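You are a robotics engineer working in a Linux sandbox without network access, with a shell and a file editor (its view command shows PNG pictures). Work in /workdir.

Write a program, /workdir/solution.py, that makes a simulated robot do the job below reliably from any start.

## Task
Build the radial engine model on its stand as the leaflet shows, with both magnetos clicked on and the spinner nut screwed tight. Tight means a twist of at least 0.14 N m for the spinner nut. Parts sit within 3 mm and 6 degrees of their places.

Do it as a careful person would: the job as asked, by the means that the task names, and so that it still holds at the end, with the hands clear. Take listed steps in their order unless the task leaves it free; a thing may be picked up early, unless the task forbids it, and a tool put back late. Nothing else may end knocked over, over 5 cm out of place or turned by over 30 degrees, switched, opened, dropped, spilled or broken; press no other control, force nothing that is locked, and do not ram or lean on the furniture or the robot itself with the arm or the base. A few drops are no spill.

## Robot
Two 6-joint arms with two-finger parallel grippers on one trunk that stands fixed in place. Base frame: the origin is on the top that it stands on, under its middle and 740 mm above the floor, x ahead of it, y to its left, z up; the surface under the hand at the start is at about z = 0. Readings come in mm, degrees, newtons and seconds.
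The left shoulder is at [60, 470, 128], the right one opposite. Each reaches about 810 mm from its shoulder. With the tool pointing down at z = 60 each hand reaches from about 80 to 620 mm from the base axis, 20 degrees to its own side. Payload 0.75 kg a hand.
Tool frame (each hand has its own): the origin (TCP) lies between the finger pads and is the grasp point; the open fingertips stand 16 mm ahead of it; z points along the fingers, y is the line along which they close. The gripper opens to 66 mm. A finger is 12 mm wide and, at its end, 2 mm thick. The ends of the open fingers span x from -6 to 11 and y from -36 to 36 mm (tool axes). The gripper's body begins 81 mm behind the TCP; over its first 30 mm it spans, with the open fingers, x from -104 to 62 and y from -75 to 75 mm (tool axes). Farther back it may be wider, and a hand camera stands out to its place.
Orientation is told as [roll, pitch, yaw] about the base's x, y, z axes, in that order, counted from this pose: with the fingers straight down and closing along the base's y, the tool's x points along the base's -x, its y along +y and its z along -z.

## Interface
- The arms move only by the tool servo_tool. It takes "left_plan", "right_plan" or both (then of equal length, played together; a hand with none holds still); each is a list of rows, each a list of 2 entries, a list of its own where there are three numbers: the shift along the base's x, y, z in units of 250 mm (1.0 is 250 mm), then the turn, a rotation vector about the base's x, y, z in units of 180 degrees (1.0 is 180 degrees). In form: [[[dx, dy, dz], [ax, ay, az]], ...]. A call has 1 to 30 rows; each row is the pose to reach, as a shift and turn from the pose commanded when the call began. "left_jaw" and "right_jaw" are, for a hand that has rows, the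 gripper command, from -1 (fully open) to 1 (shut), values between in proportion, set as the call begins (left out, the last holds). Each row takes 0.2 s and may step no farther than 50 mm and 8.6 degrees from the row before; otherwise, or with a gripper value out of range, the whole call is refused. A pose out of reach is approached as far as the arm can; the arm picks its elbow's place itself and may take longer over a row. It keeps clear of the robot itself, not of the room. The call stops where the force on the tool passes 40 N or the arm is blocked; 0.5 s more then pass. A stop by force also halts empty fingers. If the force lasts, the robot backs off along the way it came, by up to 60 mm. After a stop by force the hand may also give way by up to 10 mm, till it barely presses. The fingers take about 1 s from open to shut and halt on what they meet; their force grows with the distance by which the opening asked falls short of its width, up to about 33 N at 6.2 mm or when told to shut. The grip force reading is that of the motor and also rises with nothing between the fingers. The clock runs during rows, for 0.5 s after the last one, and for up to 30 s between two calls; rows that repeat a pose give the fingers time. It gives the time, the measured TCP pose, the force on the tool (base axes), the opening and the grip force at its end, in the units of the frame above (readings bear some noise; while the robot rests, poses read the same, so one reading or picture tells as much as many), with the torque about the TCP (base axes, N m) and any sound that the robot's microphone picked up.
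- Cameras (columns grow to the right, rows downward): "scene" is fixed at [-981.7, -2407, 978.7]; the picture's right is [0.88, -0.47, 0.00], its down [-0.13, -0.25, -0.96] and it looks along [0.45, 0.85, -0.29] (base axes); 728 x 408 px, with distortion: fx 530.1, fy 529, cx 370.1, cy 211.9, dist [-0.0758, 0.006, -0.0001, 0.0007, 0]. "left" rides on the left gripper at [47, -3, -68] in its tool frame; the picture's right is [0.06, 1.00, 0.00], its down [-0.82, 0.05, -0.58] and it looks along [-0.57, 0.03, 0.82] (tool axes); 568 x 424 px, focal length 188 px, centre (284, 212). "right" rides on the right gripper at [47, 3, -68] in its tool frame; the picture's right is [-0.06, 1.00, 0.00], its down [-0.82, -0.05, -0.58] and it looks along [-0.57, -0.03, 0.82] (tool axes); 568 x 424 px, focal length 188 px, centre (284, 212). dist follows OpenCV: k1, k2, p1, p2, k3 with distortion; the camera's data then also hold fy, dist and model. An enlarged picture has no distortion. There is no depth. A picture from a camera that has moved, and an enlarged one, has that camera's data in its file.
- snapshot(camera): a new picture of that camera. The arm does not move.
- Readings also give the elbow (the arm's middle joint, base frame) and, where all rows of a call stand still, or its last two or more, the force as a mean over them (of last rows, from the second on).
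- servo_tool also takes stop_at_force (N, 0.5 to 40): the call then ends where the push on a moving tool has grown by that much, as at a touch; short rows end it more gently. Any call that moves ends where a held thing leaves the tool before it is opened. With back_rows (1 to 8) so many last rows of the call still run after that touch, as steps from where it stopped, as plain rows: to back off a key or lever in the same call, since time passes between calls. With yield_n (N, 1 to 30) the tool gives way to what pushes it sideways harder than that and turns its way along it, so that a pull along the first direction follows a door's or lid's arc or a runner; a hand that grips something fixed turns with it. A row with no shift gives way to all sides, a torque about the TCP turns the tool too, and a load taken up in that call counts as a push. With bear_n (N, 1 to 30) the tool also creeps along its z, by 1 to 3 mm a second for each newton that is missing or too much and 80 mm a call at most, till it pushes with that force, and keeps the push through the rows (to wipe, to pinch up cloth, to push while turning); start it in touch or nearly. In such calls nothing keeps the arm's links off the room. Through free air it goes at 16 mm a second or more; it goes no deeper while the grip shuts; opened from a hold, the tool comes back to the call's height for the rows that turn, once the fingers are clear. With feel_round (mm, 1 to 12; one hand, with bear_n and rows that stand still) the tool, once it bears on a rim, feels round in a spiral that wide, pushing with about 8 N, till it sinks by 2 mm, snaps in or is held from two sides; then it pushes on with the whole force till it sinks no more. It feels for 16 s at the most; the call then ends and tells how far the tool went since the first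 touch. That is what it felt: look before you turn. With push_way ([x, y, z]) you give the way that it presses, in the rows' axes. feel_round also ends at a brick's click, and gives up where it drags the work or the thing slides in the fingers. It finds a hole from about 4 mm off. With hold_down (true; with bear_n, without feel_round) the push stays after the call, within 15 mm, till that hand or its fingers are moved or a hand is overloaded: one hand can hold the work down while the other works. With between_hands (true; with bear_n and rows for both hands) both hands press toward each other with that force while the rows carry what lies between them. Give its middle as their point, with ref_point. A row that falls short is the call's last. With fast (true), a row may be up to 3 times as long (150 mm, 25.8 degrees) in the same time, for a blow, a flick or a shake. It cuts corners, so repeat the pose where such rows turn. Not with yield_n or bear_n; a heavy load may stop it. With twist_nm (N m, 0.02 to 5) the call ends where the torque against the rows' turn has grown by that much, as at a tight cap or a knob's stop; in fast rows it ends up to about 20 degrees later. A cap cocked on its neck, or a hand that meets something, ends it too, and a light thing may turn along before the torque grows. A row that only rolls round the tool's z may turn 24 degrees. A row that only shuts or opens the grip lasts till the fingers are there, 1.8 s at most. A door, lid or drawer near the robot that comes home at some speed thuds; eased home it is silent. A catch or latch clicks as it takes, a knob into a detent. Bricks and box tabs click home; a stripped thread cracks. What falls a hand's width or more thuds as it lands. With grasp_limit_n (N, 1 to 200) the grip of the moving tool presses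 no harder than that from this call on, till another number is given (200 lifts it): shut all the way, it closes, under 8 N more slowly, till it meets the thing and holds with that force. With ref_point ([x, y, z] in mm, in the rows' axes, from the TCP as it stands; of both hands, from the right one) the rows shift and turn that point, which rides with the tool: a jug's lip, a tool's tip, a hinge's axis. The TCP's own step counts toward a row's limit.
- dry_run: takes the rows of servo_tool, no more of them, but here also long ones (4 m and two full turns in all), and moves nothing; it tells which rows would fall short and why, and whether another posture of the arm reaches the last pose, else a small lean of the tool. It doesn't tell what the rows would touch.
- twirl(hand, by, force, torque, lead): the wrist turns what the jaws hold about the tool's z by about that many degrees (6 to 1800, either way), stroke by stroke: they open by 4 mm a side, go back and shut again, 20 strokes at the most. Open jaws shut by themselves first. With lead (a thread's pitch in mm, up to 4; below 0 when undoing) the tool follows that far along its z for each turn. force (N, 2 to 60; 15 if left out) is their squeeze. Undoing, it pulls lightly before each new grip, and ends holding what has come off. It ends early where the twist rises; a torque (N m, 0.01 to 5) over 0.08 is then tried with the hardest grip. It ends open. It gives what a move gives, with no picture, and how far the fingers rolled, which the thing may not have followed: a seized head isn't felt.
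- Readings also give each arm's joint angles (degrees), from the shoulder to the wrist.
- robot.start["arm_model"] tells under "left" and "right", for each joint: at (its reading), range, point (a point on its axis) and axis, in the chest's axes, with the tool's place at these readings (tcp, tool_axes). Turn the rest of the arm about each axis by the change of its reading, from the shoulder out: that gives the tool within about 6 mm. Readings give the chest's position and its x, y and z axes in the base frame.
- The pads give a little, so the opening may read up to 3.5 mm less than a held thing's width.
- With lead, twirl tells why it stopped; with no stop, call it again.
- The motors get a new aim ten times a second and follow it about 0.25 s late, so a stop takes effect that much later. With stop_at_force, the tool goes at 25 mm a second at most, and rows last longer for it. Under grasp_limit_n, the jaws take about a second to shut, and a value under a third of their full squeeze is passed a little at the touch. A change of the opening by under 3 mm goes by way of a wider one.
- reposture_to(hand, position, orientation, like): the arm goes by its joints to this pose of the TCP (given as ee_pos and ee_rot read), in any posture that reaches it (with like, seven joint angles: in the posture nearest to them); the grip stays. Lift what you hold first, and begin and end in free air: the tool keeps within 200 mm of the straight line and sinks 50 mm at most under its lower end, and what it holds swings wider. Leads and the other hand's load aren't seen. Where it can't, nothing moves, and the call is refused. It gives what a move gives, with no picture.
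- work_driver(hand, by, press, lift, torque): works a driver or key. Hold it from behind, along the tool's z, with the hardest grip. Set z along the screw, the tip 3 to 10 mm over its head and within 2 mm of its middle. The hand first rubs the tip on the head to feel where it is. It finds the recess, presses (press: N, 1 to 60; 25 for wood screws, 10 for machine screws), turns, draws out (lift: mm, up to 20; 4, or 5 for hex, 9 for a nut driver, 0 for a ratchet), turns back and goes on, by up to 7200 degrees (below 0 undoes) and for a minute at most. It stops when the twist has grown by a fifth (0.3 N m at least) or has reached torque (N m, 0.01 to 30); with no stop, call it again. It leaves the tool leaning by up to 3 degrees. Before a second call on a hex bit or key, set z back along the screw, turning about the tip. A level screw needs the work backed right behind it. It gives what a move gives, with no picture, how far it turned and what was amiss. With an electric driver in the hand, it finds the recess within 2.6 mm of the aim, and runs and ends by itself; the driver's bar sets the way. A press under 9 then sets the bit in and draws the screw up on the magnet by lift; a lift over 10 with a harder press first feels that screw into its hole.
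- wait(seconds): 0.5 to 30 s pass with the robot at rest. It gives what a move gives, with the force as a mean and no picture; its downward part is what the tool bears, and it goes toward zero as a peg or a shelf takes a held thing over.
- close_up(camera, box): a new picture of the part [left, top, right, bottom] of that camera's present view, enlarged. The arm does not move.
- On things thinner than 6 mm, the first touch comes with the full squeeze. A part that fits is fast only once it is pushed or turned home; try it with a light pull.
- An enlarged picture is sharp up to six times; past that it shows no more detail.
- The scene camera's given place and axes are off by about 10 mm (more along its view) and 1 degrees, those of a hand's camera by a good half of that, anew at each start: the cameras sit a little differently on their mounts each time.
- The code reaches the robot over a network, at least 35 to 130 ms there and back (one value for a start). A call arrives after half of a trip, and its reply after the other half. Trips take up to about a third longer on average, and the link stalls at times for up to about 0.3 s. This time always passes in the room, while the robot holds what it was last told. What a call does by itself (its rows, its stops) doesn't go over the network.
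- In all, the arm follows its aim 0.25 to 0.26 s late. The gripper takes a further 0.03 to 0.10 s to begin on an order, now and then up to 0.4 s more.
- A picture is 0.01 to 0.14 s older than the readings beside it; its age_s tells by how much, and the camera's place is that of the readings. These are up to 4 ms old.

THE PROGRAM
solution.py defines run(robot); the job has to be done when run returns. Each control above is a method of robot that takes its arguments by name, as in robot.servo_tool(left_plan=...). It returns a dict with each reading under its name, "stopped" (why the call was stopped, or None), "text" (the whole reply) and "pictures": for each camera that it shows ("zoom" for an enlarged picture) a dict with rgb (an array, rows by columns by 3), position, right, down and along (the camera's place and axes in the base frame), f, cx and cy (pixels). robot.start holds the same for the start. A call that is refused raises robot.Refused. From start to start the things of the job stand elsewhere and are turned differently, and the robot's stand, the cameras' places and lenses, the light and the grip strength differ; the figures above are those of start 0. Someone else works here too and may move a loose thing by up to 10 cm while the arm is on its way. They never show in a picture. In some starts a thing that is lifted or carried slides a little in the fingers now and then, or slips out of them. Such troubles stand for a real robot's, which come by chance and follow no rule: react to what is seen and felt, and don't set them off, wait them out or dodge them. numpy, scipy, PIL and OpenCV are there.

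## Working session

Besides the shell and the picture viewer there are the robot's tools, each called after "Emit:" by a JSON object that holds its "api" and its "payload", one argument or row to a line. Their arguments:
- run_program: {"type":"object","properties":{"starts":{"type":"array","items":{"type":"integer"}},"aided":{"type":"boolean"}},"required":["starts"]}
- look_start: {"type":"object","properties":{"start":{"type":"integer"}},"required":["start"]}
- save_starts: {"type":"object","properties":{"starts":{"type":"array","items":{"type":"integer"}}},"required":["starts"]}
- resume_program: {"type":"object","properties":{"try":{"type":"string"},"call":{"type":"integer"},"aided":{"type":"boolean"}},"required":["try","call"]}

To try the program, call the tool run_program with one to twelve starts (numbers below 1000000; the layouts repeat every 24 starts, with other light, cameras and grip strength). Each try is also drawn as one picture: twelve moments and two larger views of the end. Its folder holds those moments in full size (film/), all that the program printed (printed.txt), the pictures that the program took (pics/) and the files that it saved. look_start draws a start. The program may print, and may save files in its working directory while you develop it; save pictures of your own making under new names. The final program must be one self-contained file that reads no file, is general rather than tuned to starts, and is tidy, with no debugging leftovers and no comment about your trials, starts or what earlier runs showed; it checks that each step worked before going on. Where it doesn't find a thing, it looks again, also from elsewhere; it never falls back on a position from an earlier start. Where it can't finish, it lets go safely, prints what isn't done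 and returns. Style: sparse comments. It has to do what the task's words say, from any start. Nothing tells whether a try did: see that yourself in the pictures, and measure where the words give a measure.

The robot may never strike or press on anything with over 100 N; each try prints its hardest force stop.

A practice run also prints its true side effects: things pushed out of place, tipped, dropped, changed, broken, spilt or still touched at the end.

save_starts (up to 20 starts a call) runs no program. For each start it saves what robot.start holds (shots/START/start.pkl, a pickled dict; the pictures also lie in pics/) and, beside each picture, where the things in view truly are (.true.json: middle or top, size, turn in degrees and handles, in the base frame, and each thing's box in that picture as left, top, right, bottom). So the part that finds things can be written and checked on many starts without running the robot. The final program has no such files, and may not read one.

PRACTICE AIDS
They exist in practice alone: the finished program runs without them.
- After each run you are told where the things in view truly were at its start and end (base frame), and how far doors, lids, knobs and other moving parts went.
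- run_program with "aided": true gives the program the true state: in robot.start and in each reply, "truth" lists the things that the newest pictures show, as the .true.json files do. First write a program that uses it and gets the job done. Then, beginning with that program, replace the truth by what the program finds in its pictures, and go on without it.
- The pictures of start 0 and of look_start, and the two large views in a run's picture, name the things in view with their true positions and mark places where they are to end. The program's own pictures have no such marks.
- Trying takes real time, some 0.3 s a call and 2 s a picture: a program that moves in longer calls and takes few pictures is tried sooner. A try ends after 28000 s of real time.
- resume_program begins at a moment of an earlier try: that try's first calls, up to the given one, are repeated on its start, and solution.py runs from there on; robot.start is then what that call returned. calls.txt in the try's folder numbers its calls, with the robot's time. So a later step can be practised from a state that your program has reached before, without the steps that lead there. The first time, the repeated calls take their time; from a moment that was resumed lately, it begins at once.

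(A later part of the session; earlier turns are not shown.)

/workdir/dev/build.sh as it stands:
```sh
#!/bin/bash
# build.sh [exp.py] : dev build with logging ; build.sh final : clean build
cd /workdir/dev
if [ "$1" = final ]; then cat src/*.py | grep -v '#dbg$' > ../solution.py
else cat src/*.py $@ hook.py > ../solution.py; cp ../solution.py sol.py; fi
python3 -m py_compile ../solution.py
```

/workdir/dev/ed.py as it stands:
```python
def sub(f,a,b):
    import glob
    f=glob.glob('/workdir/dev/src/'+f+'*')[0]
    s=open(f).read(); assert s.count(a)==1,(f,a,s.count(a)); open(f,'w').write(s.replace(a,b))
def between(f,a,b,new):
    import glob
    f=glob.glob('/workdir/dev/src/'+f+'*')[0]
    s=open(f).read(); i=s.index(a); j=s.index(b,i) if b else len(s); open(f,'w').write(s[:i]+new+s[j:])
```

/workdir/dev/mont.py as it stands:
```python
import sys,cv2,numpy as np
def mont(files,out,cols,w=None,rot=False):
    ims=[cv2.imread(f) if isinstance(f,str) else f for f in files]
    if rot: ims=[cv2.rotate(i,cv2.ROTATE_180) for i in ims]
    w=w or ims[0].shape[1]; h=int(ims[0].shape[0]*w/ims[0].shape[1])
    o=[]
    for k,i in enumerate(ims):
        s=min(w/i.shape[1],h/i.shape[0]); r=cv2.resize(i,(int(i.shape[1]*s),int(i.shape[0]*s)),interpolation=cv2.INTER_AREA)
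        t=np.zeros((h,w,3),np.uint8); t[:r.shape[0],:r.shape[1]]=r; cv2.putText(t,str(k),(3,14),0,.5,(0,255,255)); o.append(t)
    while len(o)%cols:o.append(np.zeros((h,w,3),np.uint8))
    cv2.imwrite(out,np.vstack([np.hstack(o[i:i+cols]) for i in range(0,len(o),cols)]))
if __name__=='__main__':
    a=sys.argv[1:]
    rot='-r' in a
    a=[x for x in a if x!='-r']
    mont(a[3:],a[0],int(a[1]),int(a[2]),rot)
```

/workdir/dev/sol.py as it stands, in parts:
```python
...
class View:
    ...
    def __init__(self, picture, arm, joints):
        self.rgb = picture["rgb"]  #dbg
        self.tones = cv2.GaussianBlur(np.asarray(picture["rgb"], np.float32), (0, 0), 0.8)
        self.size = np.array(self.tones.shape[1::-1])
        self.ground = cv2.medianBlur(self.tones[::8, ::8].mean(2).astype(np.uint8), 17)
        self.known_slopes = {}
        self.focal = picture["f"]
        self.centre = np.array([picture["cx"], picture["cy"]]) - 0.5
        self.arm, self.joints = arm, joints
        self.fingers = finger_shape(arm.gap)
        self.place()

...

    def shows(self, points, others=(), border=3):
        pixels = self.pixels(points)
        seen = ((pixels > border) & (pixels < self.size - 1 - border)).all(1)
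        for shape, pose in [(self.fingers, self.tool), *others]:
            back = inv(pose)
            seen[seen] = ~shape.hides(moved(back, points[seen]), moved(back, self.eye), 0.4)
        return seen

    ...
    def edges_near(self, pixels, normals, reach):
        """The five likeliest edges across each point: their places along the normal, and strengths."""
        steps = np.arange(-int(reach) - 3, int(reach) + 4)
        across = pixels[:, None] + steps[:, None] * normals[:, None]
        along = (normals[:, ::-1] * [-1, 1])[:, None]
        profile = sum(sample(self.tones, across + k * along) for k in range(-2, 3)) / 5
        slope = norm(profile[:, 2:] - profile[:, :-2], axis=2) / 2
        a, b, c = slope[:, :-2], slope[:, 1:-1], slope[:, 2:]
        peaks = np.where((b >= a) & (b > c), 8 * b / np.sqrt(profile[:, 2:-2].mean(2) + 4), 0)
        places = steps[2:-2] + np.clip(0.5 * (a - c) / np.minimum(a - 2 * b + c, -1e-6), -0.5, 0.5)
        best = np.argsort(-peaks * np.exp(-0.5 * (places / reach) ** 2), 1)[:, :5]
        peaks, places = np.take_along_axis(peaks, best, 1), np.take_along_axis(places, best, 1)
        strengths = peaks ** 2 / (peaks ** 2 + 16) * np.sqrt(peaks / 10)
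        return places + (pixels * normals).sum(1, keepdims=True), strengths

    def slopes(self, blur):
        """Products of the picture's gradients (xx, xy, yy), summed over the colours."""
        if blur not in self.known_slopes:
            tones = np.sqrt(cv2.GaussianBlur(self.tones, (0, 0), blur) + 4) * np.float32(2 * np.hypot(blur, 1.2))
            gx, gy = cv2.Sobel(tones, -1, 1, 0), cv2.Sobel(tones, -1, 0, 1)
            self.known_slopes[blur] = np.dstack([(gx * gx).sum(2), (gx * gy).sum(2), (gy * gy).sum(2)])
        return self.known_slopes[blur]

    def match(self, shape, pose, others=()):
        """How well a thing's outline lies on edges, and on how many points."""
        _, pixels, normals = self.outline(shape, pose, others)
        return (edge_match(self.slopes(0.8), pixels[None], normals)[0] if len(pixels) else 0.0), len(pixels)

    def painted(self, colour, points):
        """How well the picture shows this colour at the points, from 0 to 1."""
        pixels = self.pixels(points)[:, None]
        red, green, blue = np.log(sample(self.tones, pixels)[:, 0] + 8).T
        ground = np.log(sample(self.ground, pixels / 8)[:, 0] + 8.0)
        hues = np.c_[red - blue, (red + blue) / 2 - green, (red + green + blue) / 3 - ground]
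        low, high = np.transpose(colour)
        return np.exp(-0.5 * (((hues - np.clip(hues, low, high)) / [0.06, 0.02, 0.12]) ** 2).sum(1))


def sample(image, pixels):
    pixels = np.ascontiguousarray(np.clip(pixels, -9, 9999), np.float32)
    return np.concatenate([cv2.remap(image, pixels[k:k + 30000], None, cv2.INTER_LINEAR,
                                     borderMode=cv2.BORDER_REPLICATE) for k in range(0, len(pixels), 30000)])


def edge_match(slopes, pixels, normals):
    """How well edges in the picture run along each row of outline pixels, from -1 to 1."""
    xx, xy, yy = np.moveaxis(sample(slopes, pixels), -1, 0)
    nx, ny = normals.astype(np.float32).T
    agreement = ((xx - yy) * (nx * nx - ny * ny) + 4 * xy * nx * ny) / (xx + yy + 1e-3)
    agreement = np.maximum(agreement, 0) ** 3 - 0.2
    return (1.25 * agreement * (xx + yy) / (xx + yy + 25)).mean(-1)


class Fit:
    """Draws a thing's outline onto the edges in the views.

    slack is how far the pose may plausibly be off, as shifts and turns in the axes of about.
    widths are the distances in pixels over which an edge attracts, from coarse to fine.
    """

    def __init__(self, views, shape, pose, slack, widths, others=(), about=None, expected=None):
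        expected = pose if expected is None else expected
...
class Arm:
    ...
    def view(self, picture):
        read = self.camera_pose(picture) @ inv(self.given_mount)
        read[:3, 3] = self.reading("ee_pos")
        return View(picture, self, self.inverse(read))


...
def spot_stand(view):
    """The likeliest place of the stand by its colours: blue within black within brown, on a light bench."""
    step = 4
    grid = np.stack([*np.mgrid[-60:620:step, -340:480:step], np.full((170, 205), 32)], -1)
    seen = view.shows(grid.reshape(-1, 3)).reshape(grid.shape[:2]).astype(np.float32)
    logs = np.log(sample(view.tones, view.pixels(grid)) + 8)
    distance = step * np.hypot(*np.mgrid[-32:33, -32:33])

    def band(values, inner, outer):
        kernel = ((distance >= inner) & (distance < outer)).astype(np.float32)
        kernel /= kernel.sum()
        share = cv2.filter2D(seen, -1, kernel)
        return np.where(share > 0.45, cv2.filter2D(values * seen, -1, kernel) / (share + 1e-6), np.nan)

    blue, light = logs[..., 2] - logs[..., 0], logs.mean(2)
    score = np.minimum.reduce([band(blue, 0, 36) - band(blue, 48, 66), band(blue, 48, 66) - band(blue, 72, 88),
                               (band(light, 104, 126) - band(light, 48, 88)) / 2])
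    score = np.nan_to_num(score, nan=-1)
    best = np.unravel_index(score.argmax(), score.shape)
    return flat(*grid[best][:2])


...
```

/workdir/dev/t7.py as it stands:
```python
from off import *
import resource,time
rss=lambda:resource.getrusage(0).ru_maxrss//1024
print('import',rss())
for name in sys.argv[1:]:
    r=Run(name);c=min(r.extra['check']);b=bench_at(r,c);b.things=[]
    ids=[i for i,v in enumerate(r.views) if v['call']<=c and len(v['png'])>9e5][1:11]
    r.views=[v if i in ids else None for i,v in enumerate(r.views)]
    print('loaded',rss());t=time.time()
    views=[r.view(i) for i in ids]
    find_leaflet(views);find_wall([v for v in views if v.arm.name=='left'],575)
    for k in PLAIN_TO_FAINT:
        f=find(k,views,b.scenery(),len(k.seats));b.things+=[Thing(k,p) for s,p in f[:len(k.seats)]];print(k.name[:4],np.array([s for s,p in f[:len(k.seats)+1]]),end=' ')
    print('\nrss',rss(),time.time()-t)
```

```bash
cd /workdir/dev; cat src/25_parts*; cat hook.py off.py sh.py; free -m; df -h /workdir | tail -1; ls /workdir /workdir/runs 2>/dev/null | tail -30
```

```text
def finger_shape(gap):
    shape = Shape()
    corners = np.array([(9.3, 0.2, 16), (-0.8, -0.1, 15), (-27, 7, -56), (19.5, 27.5, -41), (22, 5.5, -44),
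                        (23, 29, -52), (22, 29, -80), (22, 7, -80), (-25, 29, -58), (-25, 7, -80)])
    for sign in (-1, 1):
        shape.solid((corners + [0, gap / 2, 0]) * [1, sign, 1])
    return shape


def stand_shape():
    shape = Shape()
    shape.lathe([(90, 0), (90, 18.2), (87.2, 21.6)], (70, 70, 70), (2,))
    shape.lathe([(71.3, 21.6), (71.3, 25.5), (69.2, 27.5)], (60, 0, 60))
    shape.lathe([(42, 35.9), (42, 40.4)], (45, 45), (1,))
    shape.lathe([(17.5, 40.4), (17.5, 51)], (0, 30))
    shape.lathe([(3.85, 51), (3.85, 136.5), (3, 137.7)], (0, 0, 10), (20,))
    for sign in (-1, 1):
        shape.lathe([(2, 51), (2, 55)], (6,), (2,), shift(11.5 * sign))
    top = [(22.8, 0, 50.9), (41.35, 6.66, 50.9), (41.35, -6.66, 50.9)]
    foot = np.array([(19, 0, 40.4), (40.6, 7.9, 40.4), (40.6, -7.9, 40.4)])
    for k in range(9):
        shape.lathe([(2.33, 40.4), (2.33, 47)], (), (2,), turn(z=90 + 40 * k) @ shift(31))
        wedge = turn(z=110 + 40 * k)
        for i in range(3):
            shape.line(top[i], top[i - 1], 4, wedge)
            shape.line(foot[i], foot[i] + 7 * UP, 2, wedge)
        shape.solid(np.vstack([top, foot, foot + 7 * UP]), wedge)
    return shape


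def stand_marks():
    """What tells the stand's front: the two key pins and the plaque."""
    shape = Shape()
    for sign in (-1, 1):
        shape.lathe([(2, 51), (2, 55)], (10,), (3,), shift(11.5 * sign))
        end = 90.8 * radial(-90 + 22 * sign)
        shape.line(end + 3.5 * UP, end + 15.5 * UP, 6)
    angles = np.linspace(-110, -70, 8)
    for z in (3.5, 15.5):
        shape.curve(90.8 * radial(angles) + z * UP, radial(angles + 90))
    return shape


def leaflet_shape():
    shape = Shape()
    board = shift(z=2) @ turn(y=29.8)
    corners = [(0, -211.4, 0), (0, 211.4, 0), (0, 211.4, 301.6), (0, -211.4, 301.6)]
    for i in range(4):
        shape.line(corners[i], corners[i - 1], 25, board)
    shape.solid(np.vstack([moved(board, corners), list(itertools.product((0, 195), (-211.4, 211.4), (0,)))]))
    return shape


def exhaust_shape():
    shape = Shape()
    shape.torus(77.9, 5.8, 70)
    return shape


def cylinder_shape():
    shape = Shape()
    shape.box((-37, -15.3), (-5.87, 5.87), (6.8, 16.5), (10, 8, 3))
    shape.circle(2.68, 16.5, 16, shift(-28.2))
    shape.lathe([(12.3, -14.24), (12.3, 9.3)], (30,), (8,), shift(z=11.7) @ turn(y=90))
    shape.box((9.3, 27.84), (-13.24, 13.24), (0, 24.1), (5, 6, 5))
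    for ys in ((3.2, 11.87), (-11.87, -3.2)):
        shape.box((27.84, 36), ys, (6.9, 24.5), (2, 2, 3))
    shape.box((4, 32), (-7, 7), (24, 26))
    return shape


def crankcase_marks():
    shape = Shape()
    for sign in (-1, 1):
        shape.lathe([(2.47, 15.9), (2.47, 21), (1, 22.3)], (12,), (5,), shift(28.95 * sign))
    for angle in around(6):
        shape.circle(1.35, 16.8, 7, shift(*36.45 * radial(angle)))
    return shape


def crankcase_shape():
    shape = crankcase_marks()
    shape.lathe([(41.9, 0), (41.9, 12.3), (38.9, 15.9)], (50, 50, 50), (2,))
    shape.lathe([(16.95, 15.9), (16.95, 29.8)], (24, 36), (3,))
    shape.circle(4.24, 29.8, 14)
    return shape


def ignition_marks():
    shape = Shape()
    for ys in ((44.56, 57.24), (-57.24, -44.56)):
        shape.box((-6.44, 6.44), ys, (0, 19.1), (4, 4, 4))
    return shape


def ignition_shape():
    shape = ignition_marks()
    shape.torus(46.7, 3.44, 50)
    return shape


def magneto_shape():
    shape = Shape()
    shape.lathe([(8, 0), (8, 16.5), (5.5, 20.8)], (30, 0, 20), (8, 2))
    return shape


def gear_shape():
    shape = Shape()
    shape.lathe([(18.5, 0), (18.5, 7), (17.03, 15), (11.42, 21.7)], (36, 0, 0, 30), (3, 3, 3))
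    shape.circle(4.24, 21.7, 16)
    return shape


def spacer_shape():
    shape = Shape()
    shape.lathe([(8.95, 0), (8.95, 11.9)], (30, 30), (5,))
    for z in (0, 11.9):
        shape.circle(4.26, z, 18)
    return shape


def propeller_shape():
    shape = Shape()
    shape.lathe([(13.9, 0), (13.9, 13.9)], (30, 36), (3,))
    shape.circle(4.1, 13.9, 16)
    edge = np.array([(15, 7.45, 1.0), (35, 9.76, 3.9), (60, 11.6, 3.3), (83, 9.5, 1.85), (95, 2.95, 0.64)])
    for blade in (shift(z=7), flat(0, 0, 180, 7)):
        for side in (edge, edge * [1, -1, -1]):
            for a, b in zip(side, side[1:]):
                shape.line(a, b, 5, blade)
        shape.solid(np.vstack([edge, edge * [1, -1, -1]]), blade)
    return shape


def spinner_shape():
    shape = Shape()
    shape.lathe([(13.5, 0), (13.55, 10), (12.64, 16), (9.68, 22), (5.2, 27), (2, 28.15)], (36,), (4, 3, 3, 3, 2))
    return shape


STAND, STAND_MARKS, LEAFLET = stand_shape(), stand_marks(), leaflet_shape()



# ---- dev only
import pickle as _pk, time as _tm, traceback as _tb
LOG=[];VIEWS=[];NOTES=[];EXTRA={}
np.set_printoptions(precision=2,suppress=True,linewidth=200,legacy='1.25')
_t0=_tm.time()
def note(*a):
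    t=next((r['time'] for n,k,r in LOG[::-1] if 'time' in r),0)
    s='[c%d v%d t%.0f] '%(len(LOG)-1,len(VIEWS)-1,t)+' '.join('%.2f'%x if isinstance(x,(float,np.floating)) else str(x) for x in a)
    NOTES.append(s)
    if LOG: open('notes.txt','a').write(s+'\n')
    else: print(s)
class _Rec:
    def __init__(s,robot):
        s._r=robot;s.start=robot.start;s.Refused=robot.Refused
        if RESUME:
            s.start={**RESUME[0],**robot.start,'pictures':{k:dict(v,rgb=np.zeros((424,568,3))) for k,v in RESUME[0]['pictures'].items()}}
        LOG.append(('start',{},s._strip(s.start)))
    def _strip(s,r):
        o=dict(r);o['pictures']={k:{a:b for a,b in v.items() if a!='rgb'} for k,v in r.get('pictures',{}).items()};return o
    def __getattr__(s,n):
        def f(**k):
            try: r=getattr(s._r,n)(**k)
            except s.Refused as e:
                LOG.append((n,k,{'text':'refused '+str(e)}));note('REFUSED',n,e);raise
            LOG.append((n,k,s._strip(r)))
            odd=[l for l in r['text'].split('\n') if not l.startswith(('left_','right_','time','chest','left joints','right joints','hardest press','stops so far'))]
            if n not in('snapshot','close_up') and (odd or r['stopped']): note('  >',n,r['stopped'],' | '.join(odd))
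            return r
        return f
_vi=View.__init__
def _vinit(s,picture,arm,joints):
    _vi(s,picture,arm,joints)
    if LOG:
        s.id=len(VIEWS);VIEWS.append(dict(arm=arm.name,joints=joints,gap=arm.gap,errors=arm.errors.copy(),mount=arm.given_mount,call=len(LOG)-1,png=cv2.imencode('.png',picture['rgb'],[cv2.IMWRITE_PNG_COMPRESSION,1])[1],pic={k:v for k,v in picture.items() if k!='rgb'}))
View.__init__=_vinit
def show(v,shape,pose,others=()):
    if not LOG: return
    im=np.ascontiguousarray(v.rgb[...,::-1]);P,u,n=v.outline(shape,pose,others)
    if len(P):
        c,st=v.edges_near(u,n,3);w=(st*np.exp(-.5*(c-(u*n).sum(1,keepdims=True))**2)).sum(1)
        for p,ww in zip(u,w): cv2.circle(im,tuple(int(x) for x in p*16),12,(0,255,0) if ww>.3 else (0,0,255),-1,cv2.LINE_AA,4)
    VIEWS[v.id].setdefault('shown',[]).append((pose,cv2.imencode('.jpg',cv2.rotate(im,cv2.ROTATE_180))[1]))
def _state(b):
    return dict(errors=[a.errors for a in b.arms],arm=[(a.command,a.trail,a.given_mount) for a in b.arms],held=[(b.things.index(a.held),a.hold,a.grip.tool,a.grip.width) if a.held else None for a in b.arms],stand=b.stand,leaflet=b.leaflet,wall=b.wall,
        things=[(KINDS.index(t.kind),t.pose,None if t.seat is None else [s is t.seat for s in t.kind.seats].index(True)) for t in b.things])
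def checkpoint(b):
    EXTRA.setdefault('check',{})[len(LOG)-1]=_state(b)
def load_state(b,s):
    for a,e,m in zip(b.arms,s['errors'],s['arm']): a.errors=e;a.command,a.trail,a.given_mount=m
    b.stand,b.leaflet,b.wall=s['stand'],s['leaflet'],s['wall'];b.things=[]
    for k,p,i in s['things']:
        t=Thing(KINDS[k],p);t.seat=None if i is None else t.kind.seats[i];b.things.append(t)
    for a,h in zip(b.arms,s.get('held',())):
        if h: a.held,a.hold,a.grip=b.things[h[0]],h[1],Grip(*h[2:])
_prepare=prepare
def prepare(b):
    if not restore(b): _prepare(b)
def restore(b):
    if RESUME: load_state(b,RESUME[1])
    return bool(RESUME)
RESUME=None
_run=run
def run(robot):
    try: _run(_Rec(robot))
    except Exception: note(_tb.format_exc());print(_tb.format_exc()[-150:])
    finally:
        note('real s',_tm.time()-_t0,'cpu',_tm.process_time());_pk.dump((LOG,VIEWS,EXTRA),open('log.pkl','wb'))
import pickle,glob,sys,types
import sol
from sol import *
from mont import mont
class Run:
    def __init__(s,d):
        if not d.startswith('/'): d=sorted(glob.glob('/workdir/runs/'+d+'*'))[0]
        s.dir=d;s.log,s.views,s.extra=pickle.load(open(d+'/log.pkl','rb'))
        st=dict(s.log[0][2])
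        if 'arm_model' not in st: st=s.extra['start']
        for k in('left','right'): st['pictures'][k]['rgb']=np.zeros((424,568,3))
        s.link=Link(types.SimpleNamespace(start=st));s.arms={k:Arm(s.link,k) for k in('left','right')}
    def view(s,i,errors=None):
        v=s.views[i];a=s.arms[v['arm']];a.errors=v['errors'] if errors is None else errors[v['arm']];a.errors=np.r_[a.errors,np.zeros(24-len(a.errors))];a.given_mount=v['mount']
        s.link.now={v['arm']+'_finger_gap':v['gap']}
        w=View(dict(v['pic'],rgb=cv2.imdecode(v['png'],1)),a,v['joints']);w.id=i;w.gap=v['gap'];return w
def draw(v,items=(),k=1,crop=None):
    im=cv2.resize(v.rgb[...,::-1].astype(np.uint8),None,fx=k,fy=k,interpolation=cv2.INTER_CUBIC)
    for it in items:
        P,u,n=v.outline(it[0],it[1],[x for x in items if x is not it])
        if not len(P):continue
        c,st=v.edges_near(u,n,3);w=(st*np.exp(-.5*(c-(u*n).sum(1,keepdims=True))**2)).sum(1)
        for p,ww in zip((u+.5)*k-.5,w): cv2.circle(im,tuple(int(x) for x in p*16),int(9*k+3),(0,255,0) if ww>.3 else (0,0,255),-1,cv2.LINE_AA,4)
    return cv2.rotate(im,cv2.ROTATE_180)
import json,re
def truth(r):
    s=int(re.search(r'start(\d+)',r.dir)[1])%24;T={}
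    for f in glob.glob(f'/workdir/shots/{s}/pics/*.true.json'):
        for t in json.load(open(f))['things']: T[(t['name'],tuple(t['centre']))]=t
    return [(t['name'],flat(*t['centre'][:2],t['yaw'])) for t in T.values()]
def bench_at(r,call,check=None):
    """a Bench with the readings of that call and the last checkpoint before it"""
    st=dict(r.log[0][2])
    b=Bench(types.SimpleNamespace(start=st))
    b.link.now=[l[2] for l in r.log[:call+1] if 'left_ee_pos' in l[2]][-1]
    load_state(b,r.extra['check'][check or max(c for c in r.extra['check'] if c<=call)]);return b
# sh.py run cols v1 v2 ... : montage of overlays (vN) or raw (rN)
from off import *
r=Run(sys.argv[1]);ims=[]
for a in sys.argv[3:]:
    v=r.views[int(a.lstrip('r'))]
    im=cv2.imdecode(v['shown'][-1][1],1) if 'shown' in v and a[0]!='r' else cv2.rotate(cv2.imdecode(v['png'],1)[...,::-1],cv2.ROTATE_180)
    im=cv2.resize(im,(568,424),interpolation=cv2.INTER_AREA);cv2.putText(im,a,(5,20),0,.7,(0,255,255),2);ims.append(im)
c=int(sys.argv[2]);ims+=[ims[0]*0]*(-len(ims)%c)
cv2.imwrite('/tmp/m.png',np.vstack([np.hstack(ims[i:i+c]) for i in range(0,len(ims),c)]))
               total        used        free      shared  buff/cache   available
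Mem:            3984         340        3655          13         216        3644
Swap:              0           0           0
/dev/vda        252G  3.8G   78G   5% /
012_start4
013_start4
014_start4
015_start4
016_start4
017_start4
018_start4
019_start4
020_start4
021_start4
022_start4
023_start23
024_start0
024_start1
024_start2
024_start23
024_start4
024_start7
025_start22
025_start25
025_start27
025_start29
025_start31
025_start32
025_start33
025_start34
025_start37
025_start39
025_start43
025_start6
```

```bash
cd /workdir/dev; cp -r src bak/src_025; cat > /tmp/e.py <<'EOF'
from ed import *
sub('30','''        self.tones = cv2.GaussianBlur(np.asarray(picture["rgb"], np.float32), (0, 0), 0.8)
        self.size = np.array(self.tones.shape[1::-1])
        self.ground = cv2.medianBlur(self.tones[::8, ::8].mean(2).astype(np.uint8), 17)
''','''        self.image = cv2.GaussianBlur(np.asarray(picture["rgb"], np.uint16) * 256, (0, 0), 0.8)
        self.size = np.array(self.image.shape[1::-1])
        self.ground = cv2.medianBlur((self.image[::8, ::8].mean(2) / 256).astype(np.uint8), 17)
''')
sub('30','''    def shows(self, points''','''    def tones(self, pixels):
        return sample(self.image, pixels) / 256

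    def shows(self, points''')
sub('30','sample(self.tones, across + k * along)','self.tones(across + k * along)')
sub('30','sample(self.tones, pixels)[:, 0]','self.tones(pixels)[:, 0]')
sub('30','[:, 0] + 8.0)','[:, 0] + 8)')
sub('65','sample(view.tones, view.pixels(grid))','view.tones(view.pixels(grid))')
between('30','    def slopes(','    def match(','''    def slopes(self, blur):
        """The edges at each pixel, packed into bytes: cosine and sine of twice their angle, and their strength."""
        if blur not in self.known_slopes:
            xx = xy = yy = 0
            for colour in cv2.split(self.image):
                tones = np.sqrt(cv2.GaussianBlur(colour.astype(np.float32) / 256, (0, 0), blur) + 4)
                gx, gy = (cv2.Sobel(tones, -1, *way, scale=2 * np.hypot(blur, 1.2)) for way in ((1, 0), (0, 1)))
                xx, xy, yy = xx + gx * gx, xy + gx * gy, yy + gy * gy
            self.known_slopes[blur] = np.dstack([(128.5 + 127 * part / (xx + yy + 25)).astype(np.uint8)
                                                 for part in (xx - yy, 2 * xy, xx + yy)])
        return self.known_slopes[blur]

''')
between('30','def sample(','class Fit','''def sample(image, pixels):
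    pixels = np.ascontiguousarray(np.clip(pixels, -9, 9999), np.float32)
    return np.concatenate([cv2.remap(image, pixels[k:k + 30000], None, cv2.INTER_LINEAR, None, cv2.BORDER_REPLICATE)
                           for k in range(0, len(pixels), 30000)], dtype=np.float32)


def edge_match(slopes, pixels, normals):
    """How well edges in the picture run along each row of outline pixels, 1 at best."""
    cosine, sine, strength = np.moveaxis((sample(slopes, pixels) - 128) / 127, -1, 0)
    nx, ny = normals.astype(np.float32).T
    agreement = (cosine * (nx * nx - ny * ny) + 2 * sine * nx * ny) / (strength + 1e-3)
    return (1.25 * (np.clip(agreement, 0, 1) ** 3 - 0.2) * strength).mean(-1)


''')
EOF
python3 t7.py 025_start29 025_start37; PYTHONPATH=. python3 /tmp/e.py; ./build.sh; python3 t7.py 025_start29 025_start37; cat t6.py
```

```text
import 99
loaded 174
[c-1 v-1 t0] leaflet [530.69  80.61   1.07  -0.13   0.01   0.41] 0.86
[c-1 v-1 t0] wall 0.78 [641 643]
exha [0.88] cyli [0.55 0.55 0.53 0.53 0.53 0.51 0.5  0.5  0.49 0.09] fron [0.58 0.07] igni [0.53 0.06] prop [0.68] magn [0.73 0.72 0.09] bras [0.76 0.14] gear [0.67 0.16] spin [0.5 0.4] 
rss 550 28.454587936401367
loaded 568
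[c-1 v-1 t0] leaflet [533.1   82.16   1.25   0.13   0.12   0.29] 0.87
[c-1 v-1 t0] wall 0.66 [647 649 651 653]
exha [0.84] cyli [0.55 0.53 0.52 0.52 0.49 0.49 0.49 0.48 0.46 0.07] fron [0.64 0.07] igni [0.63] prop [0.67 0.08] magn [0.74 0.69] bras [0.67 0.08] gear [0.65 0.18] spin [0.39 0.33] 
rss 666 38.2662091255188
import 99
loaded 174
[c-1 v-1 t0] leaflet [530.69  80.61   1.07  -0.13   0.01   0.41] 0.86
[c-1 v-1 t0] wall 0.76 [641 643]
exha [0.86] cyli [0.54 0.53 0.51 0.51 0.51 0.49 0.49 0.48 0.47 0.18] fron [0.58 0.06] igni [0.5  0.07] prop [0.67] magn [0.73 0.72 0.09] bras [0.76 0.14] gear [0.65 0.16] spin [0.49 0.4 ] 
rss 322 26.75285005569458
loaded 348
[c-1 v-1 t0] leaflet [533.1   82.16   1.25   0.13   0.12   0.29] 0.87
[c-1 v-1 t0] wall 0.63 [647 649 651 653]
exha [0.83] cyli [0.53 0.51 0.5  0.5  0.48 0.48 0.48 0.47 0.45 0.22] fron [0.64 0.07] igni [0.61] prop [0.66 0.08] magn [0.73 0.68] bras [0.67 0.07] gear [0.63 0.18] spin [0.38 0.33] 
rss 399 35.3880832195282
# held-pose search on recorded views, with the prior disturbed
from off import *
import time,re
HELD=(3,0.6,3,2,6,2)
def held(view,kind,expected,others):
    about=view.tool@shift(*PAD);rel=inv(about)@expected
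    poses=[about@turn(y=p)@rel for p in range(-30,31,3)]+[about@turn(x=r,y=p)@rel for r in(-16,-8,8,16) for p in (-12,-6,0,6,12)]
    if kind.period==180: poses+=[expected@turn(z=y) for y in (-12,-9,-6,-3,3,6,9,12)]
    return pin_down(view,kind,expected,poses,lattice(7,.5)@about[:3,[0,2,1]].T,HELD,others,about)
g=np.random.default_rng(0)
for name in sys.argv[1:]:
    r=Run(name)
    for l in open(r.dir+'/notes.txt'):
        m=re.match(r'\[c(\d+) v(\d+) t\d+\]   held (\D+) [\d.]+ (\S+)',l)
        if not m or (g.random()>.35 and float(m[4])>.53):continue
        kind=[k for k in KINDS if k.name==m[3]][0];b=bench_at(r,int(m[1]));v=r.view(int(m[2]));p0=r.views[int(m[2])]['shown'][-1][0]
        others=[(b.model(),b.stand)];about=v.tool@shift(*PAD);t=time.time()
        s1,p1=held(v,kind,p0,others);t=time.time()-t
        d=twist([g.uniform(-5,5),0,g.uniform(-5,5),0,g.uniform(-25,25),0])
        s2,p2=held(v,kind,about@d@inv(about)@p1,others)
        e=lambda a,b:untwist(inv(about)@a@inv(b)@about).round(1)
        if abs(e(p1,p0)).max()>2 or abs(e(p2,p1)[:5]/[1,1,1,3,3]).max()>1: print(m[2],kind.name[:6],m[4],'%.2f'%s1,e(p1,p0),'%.2f'%s2,e(p2,p1),'%.1fs'%t)
        else: print('.',end='')
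```

```bash
cd /workdir/runs; grep -h "held spinner" 025_start*/notes.txt 024_start*/notes.txt | cut -c1-120; echo; grep -hE "held (magneto|brass|gear)" 025_start*/notes.txt | cut -c1-120 | awk 'NR%2==0'
```

```text
[c581 v156 t1311]   held spinner nut 25.60 0.75 [ 0.23 -0.12  0.56 -0.01 -0.28  0.  ]
[c586 v158 t1321]   held spinner nut 25.60 0.84 [ 0.14 -0.05 -0.19 -0.08 -0.44  0.  ]
[c590 v160 t1328]   held spinner nut 25.60 0.73 [ 0.12 -0.07 -0.58 -0.49 -0.13  0.  ]
[c572 v146 t1360]   held spinner nut 25.60 0.63 [ 0.55 -0.1   1.34 -0.02 -3.97  0.04]
[c577 v148 t1370]   held spinner nut 25.60 0.50 [-0.22  0.   -0.64  0.4   3.32 -0.  ]
[c584 v150 t1391]   held spinner nut 25.60 0.50 [-0.05 -0.03  0.22  0.48 -0.45  0.01]
[c516 v141 t1152]   held spinner nut 25.30 0.78 [  0.62  -0.48   5.45   0.41 -18.64  -0.1 ]
[c521 v143 t1162]   held spinner nut 25.30 0.52 [-0.2   0.13  0.63  0.47 -0.4   0.22]
[c526 v145 t1174]   held spinner nut 25.30 0.64 [ 0.08 -0.17  0.07  0.74  2.33  0.16]
[c534 v146 t1202]   held spinner nut 25.30 0.62 [-0.15  0.06 -0.22 -0.26 -2.   -0.07]
[c538 v148 t1210]   held spinner nut 25.30 0.67 [ -0.11   0.55  -5.68  -1.15 -22.77  -0.98]
[c540 v149 t1213]   held spinner nut 25.30 0.81 [ 2.42 -0.57  4.86  0.7  22.99  0.2 ]
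[c547 v152 t1222]   held spinner nut 25.30 0.59 [ -4.6    0.15   0.33  -0.84 -23.83  -0.52]
[c554 v155 t1231]   held spinner nut 25.30 0.51 [ 0.33  0.06 -0.75 -0.15  1.11 -0.16]
[c560 v157 t1248]   held spinner nut 25.00 0.59 [ 1.16  0.42 -1.87  0.37  1.19  0.13]
[c566 v158 t1262]   held spinner nut 25.00 0.77 [ 2.5  -0.51  2.22  0.77 21.59  0.32]
[c573 v161 t1272]   held spinner nut 25.00 0.62 [  1.84   0.2   -6.26  -1.29 -21.35  -0.84]
[c580 v164 t1280]   held spinner nut 25.00 0.83 [ 0.96 -0.37  5.63  0.19 21.73  0.03]
[c587 v167 t1289]   held spinner nut 25.00 0.51 [-0.3   0.09 -5.52  0.72 10.15  0.18]
[c594 v170 t1297]   held spinner nut 25.00 0.76 [ 0.19  0.01 -0.39  0.24 -0.62  0.04]
[c601 v172 t1318]   held spinner nut 25.00 0.85 [-0.08  0.03  0.2   0.1  -0.35  0.02]
[c617 v168 t1508]   held spinner nut 25.60 0.52 [ 1.02 -0.23  0.95 -0.54 -6.06 -0.04]
[c622 v170 t1518]   held spinner nut 25.60 0.71 [-0.04 -0.23 -0.68 -1.22  1.51 -0.09]
[c627 v172 t1529]   held spinner nut 25.70 0.73 [-0.53  0.33  0.88 -0.1  -1.42 -0.05]
[c581 v154 t1408]   held spinner nut 25.80 0.72 [ 0.96 -0.17  0.19  0.1  -0.77  0.02]
[c586 v156 t1417]   held spinner nut 25.80 0.77 [-0.12 -0.02  0.23 -0.09  0.51  0.  ]
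[c590 v158 t1425]   held spinner nut 25.80 0.81 [-0.21  0.03  0.07  0.14  0.55 -0.01]
[c559 v147 t1020]   held spinner nut 24.80 0.56 30 [-0.41 -0.    2.5  -0.35 -0.34 -0.02]
[c564 v149 t1028]   held spinner nut 24.80 0.53 31 [ 0.15 -0.05 -0.48 -0.47 -0.02 -0.02]
[c568 v151 t1034]   held spinner nut 24.80 0.63 30 [-0.19  0.01  0.26 -0.4  -0.8  -0.01]
[c572 v152 t1047]   held spinner nut 24.80 0.63 31 [ 0.05 -0.07 -1.23 -0.82  0.29 -0.05]
[c581 v153 t1075]   held spinner nut 25.50 0.63 32 [-0.13 -0.05 -0.51 -0.26 -3.33 -0.03]
[c588 v159 t1139]   held spinner nut 24.80 0.72 36 [ 0.34  0.11  0.35 -0.25 -0.87  0.14]
[c593 v161 t1146]   held spinner nut 24.80 0.65 36 [ 0.1   0.   -0.18  0.15 -0.35 -0.05]
[c600 v163 t1165]   held spinner nut 24.80 0.65 36 [ 0.06 -0.03 -0.15 -0.55 -0.51  0.17]
[c604 v164 t1177]   held spinner nut 24.80 0.77 36 [-0.06  0.02 -0.31  0.62 -1.08 -0.18]
[c613 v165 t1208]   held spinner nut 25.40 0.77 39 [ 0.91 -0.   -0.71  0.38 -0.28 -0.14]
[c622 v166 t1238]   held spinner nut 25.10 0.81 35 [-0.07  0.07 -0.52  0.53 -0.54 -0.15]
[c631 v167 t1266]   held spinner nut 25.40 0.77 37 [ 0.07  0.06 -0.77  0.41 -1.62 -0.1 ]
[c640 v168 t1295]   held spinner nut 25.50 0.75 40 [ 1.36  0.06 -0.77  0.39 -0.79 -0.11]
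[c649 v169 t1324]   held spinner nut 25.00 0.79 35 [ 0.44  0.07 -0.58  0.37 -1.19 -0.08]
[c658 v170 t1354]   held spinner nut 25.20 0.77 37 [ 0.8   0.06 -0.43  0.36 -0.75 -0.09]
[c667 v171 t1383]   held spinner nut 25.50 0.78 40 [ 2.05 -0.02 -2.45 -0.13 -0.87  0.04]
[c547 v149 t992]   held spinner nut 25.30 0.59 32 [ 0.22 -0.09  1.67  1.6  -1.13 -0.04]
[c552 v151 t1000]   held spinner nut 25.30 0.68 31 [-0.01 -0.02 -0.03 -0.21 -0.19 -0.03]
[c557 v153 t1010]   held spinner nut 25.30 0.74 32 [ 0.19 -0.09 -0.21 -0.28 -3.25 -0.06]
[c561 v154 t1023]   held spinner nut 25.30 0.72 32 [-0.31 -0.02 -0.71 -0.24  0.44 -0.02]
[c570 v155 t1053]   held spinner nut 25.10 0.70 28 [-1.02 -0.18 -0.26  0.29 -0.31 -0.03]
[c579 v156 t1084]   held spinner nut 24.70 0.74 25 [-0.32 -0.17 -0.24  0.09  0.06 -0.03]
[c588 v157 t1114]   held spinner nut 25.60 0.74 33 [ 0.3  -0.21  0.5  -0.65 -0.16 -0.1 ]
[c597 v158 t1144]   held spinner nut 25.50 0.69 31 [-0.82 -0.18 -0.6   0.17 -0.51 -0.04]
[c606 v159 t1173]   held spinner nut 25.50 0.75 31 [-1.26 -0.2  -0.3   0.16 -1.15 -0.03]
[c615 v160 t1202]   held spinner nut 24.70 0.67 25 [-0.96 -0.2  -0.07  0.04 -0.15 -0.04]
[c524 v143 t975]   held spinner nut 25.20 0.60 29 [ 0.08 -0.12  1.57  0.18 -3.47 -0.01]
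[c529 v145 t982]   held spinner nut 25.20 0.57 30 [-0.3  -0.02 -0.38 -0.08  3.66 -0.  ]
[c534 v147 t993]   held spinner nut 25.10 0.69 29 [ 0.03  0.08  0.56 -0.75 -2.51 -0.01]
[c538 v148 t1006]   held spinner nut 25.00 0.66 27 [-0.1  -0.01 -1.02  0.27  0.39  0.  ]
[c547 v149 t1034]   held spinner nut 25.30 0.66 30 [-0.46 -0.15 -0.65  0.15 -1.91 -0.05]
[c556 v150 t1062]   held spinner nut 25.10 0.59 29 [-0.55 -0.12 -0.52  0.5  -0.75 -0.03]
[c565 v151 t1090]   held spinner nut 25.20 0.61 32 [ 0.1  -0.2   0.02  0.01 -1.19 -0.08]
[c574 v152 t1118]   held spinner nut 25.90 0.61 33 [ 0.17 -0.14 -0.22  0.49 -0.01 -0.12]
[c583 v153 t1146]   held spinner nut 25.40 0.63 32 [-0.15 -0.14 -0.24  0.27  0.18 -0.13]
[c592 v154 t1174]   held spinner nut 25.60 0.69 33 [ 0.17 -0.12  0.22 -0.08  0.29 -0.05]

[c423 v121 t953]   held magneto 14.40 0.81 [ 0.05 -0.01  0.08 -0.15  0.1   0.12]
[c446 v125 t1011]   held magneto 15.00 0.71 [ 0.01 -0.    0.07 -0.02  0.14  0.  ]
[c465 v129 t1055]   held magneto 14.90 0.66 [ 0.04  0.01  0.01 -0.01  0.28  0.  ]
[c488 v133 t1101]   held gear housing 35.20 0.75 [ 0.15 -0.04 -0.19  0.19 -0.07  0.  ]
[c496 v136 t1118]   held gear housing 35.10 0.76 [-0.01  0.01  0.05 -0.03  0.1  -0.  ]
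[c520 v141 t1176]   held brass spacer 16.70 0.78 [-0.14 -0.33  1.26 -0.45 -0.17  0.01]
[c536 v144 t1217]   held brass spacer 16.50 0.70 [ 0.19 -0.12 -0.04  0.13  0.07  0.  ]
[c546 v147 t1240]   held brass spacer 16.50 0.67 [-0.01 -0.   -0.01  0.14 -0.14 -0.  ]
[c460 v120 t1087]   held magneto 14.70 0.76 [ 0.18 -0.01 -0.12  0.06  0.18 -0.02]
[c484 v125 t1148]   held magneto 14.60 0.85 [ 0.22  0.05 -0.3  -0.04 -0.59  0.03]
[c506 v129 t1208]   held gear housing 35.00 0.70 [ 0.07  0.02 -0.34 -0.07 -0.36 -0.01]
[c528 v134 t1260]   held brass spacer 17.10 0.65 [-0.48 -0.09  1.59  0.11 -0.17 -0.04]
[c537 v137 t1280]   held brass spacer 17.10 0.59 [-0.07 -0.02  0.07 -0.21  0.53  0.12]
[c397 v112 t861]   held magneto 14.90 0.57 [-0.27  0.18  0.25 -1.12 -0.89  0.19]
[c420 v117 t923]   held magneto 14.90 0.28 [-0.04  0.   -0.1   0.01 -0.04  0.  ]
[c441 v121 t979]   held gear housing 35.20 0.71 [ 0.16  0.09 -0.2  -0.4  -0.02 -0.  ]
[c463 v126 t1032]   held brass spacer 16.20 0.65 [-0.57 -0.46  2.3  -0.09 -0.08  0.22]
[c473 v129 t1059]   held brass spacer 16.20 0.62 [ 0.07  0.01 -0.11  0.07  0.03 -0.04]
[c481 v132 t1074]   held brass spacer 16.20 0.72 [-0.01  0.04 -0.22  0.15  2.53 -0.1 ]
[c463 v127 t1142]   held magneto 14.70 0.35 [ 0.41 -0.02 -0.86 -0.7   0.44  0.27]
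[c489 v132 t1212]   held magneto 14.20 0.73 [ 0.09 -1.48  0.86  0.09  0.14  0.17]
[c511 v137 t1263]   held gear housing 35.00 0.53 [ 0.41 -0.21 -0.27  0.27 -0.27  0.03]
[c521 v140 t1284]   held gear housing 35.00 0.66 [ 0.02 -0.01 -0.09  0.02  0.02 -0.  ]
[c537 v144 t1321]   held brass spacer 16.40 0.44 [ 0.06 -0.02 -0.08 -0.01  0.17  0.01]
[c547 v147 t1347]   held brass spacer 16.40 0.52 [-0.05 -0.03  0.06 -0.16 -0.17  0.07]
[c554 v150 t1360]   held brass spacer 16.40 0.52 [-0.06 -0.01  0.05 -0.33 -0.24  0.14]
[c562 v153 t1379]   held brass spacer 16.40 0.55 [-0.15  0.03  0.25 -0.32 -0.17  0.15]
[c459 v126 t1102]   held magneto 14.70 0.84 [-0.02 -0.05  0.3   0.19  0.06 -0.03]
[c481 v131 t1156]   held magneto 14.80 0.84 [-0.3  -0.23  1.82  0.11 -0.07  0.01]
[c507 v136 t1228]   held gear housing 35.80 0.67 [ 0.09 -0.13  0.01 -0.    0.05  0.  ]
[c522 v139 t1272]   held gear housing 35.80 0.69 [-0.    0.    0.05 -0.05 -0.12 -0.  ]
[c538 v143 t1307]   held brass spacer 16.60 0.55 [ 0.1   0.01 -0.16  0.03  0.23 -0.01]
```

```bash
cd /workdir/dev; python3 sh.py 025_start37 3 141 143 148 149 152 172
```

```text
(no output)
```

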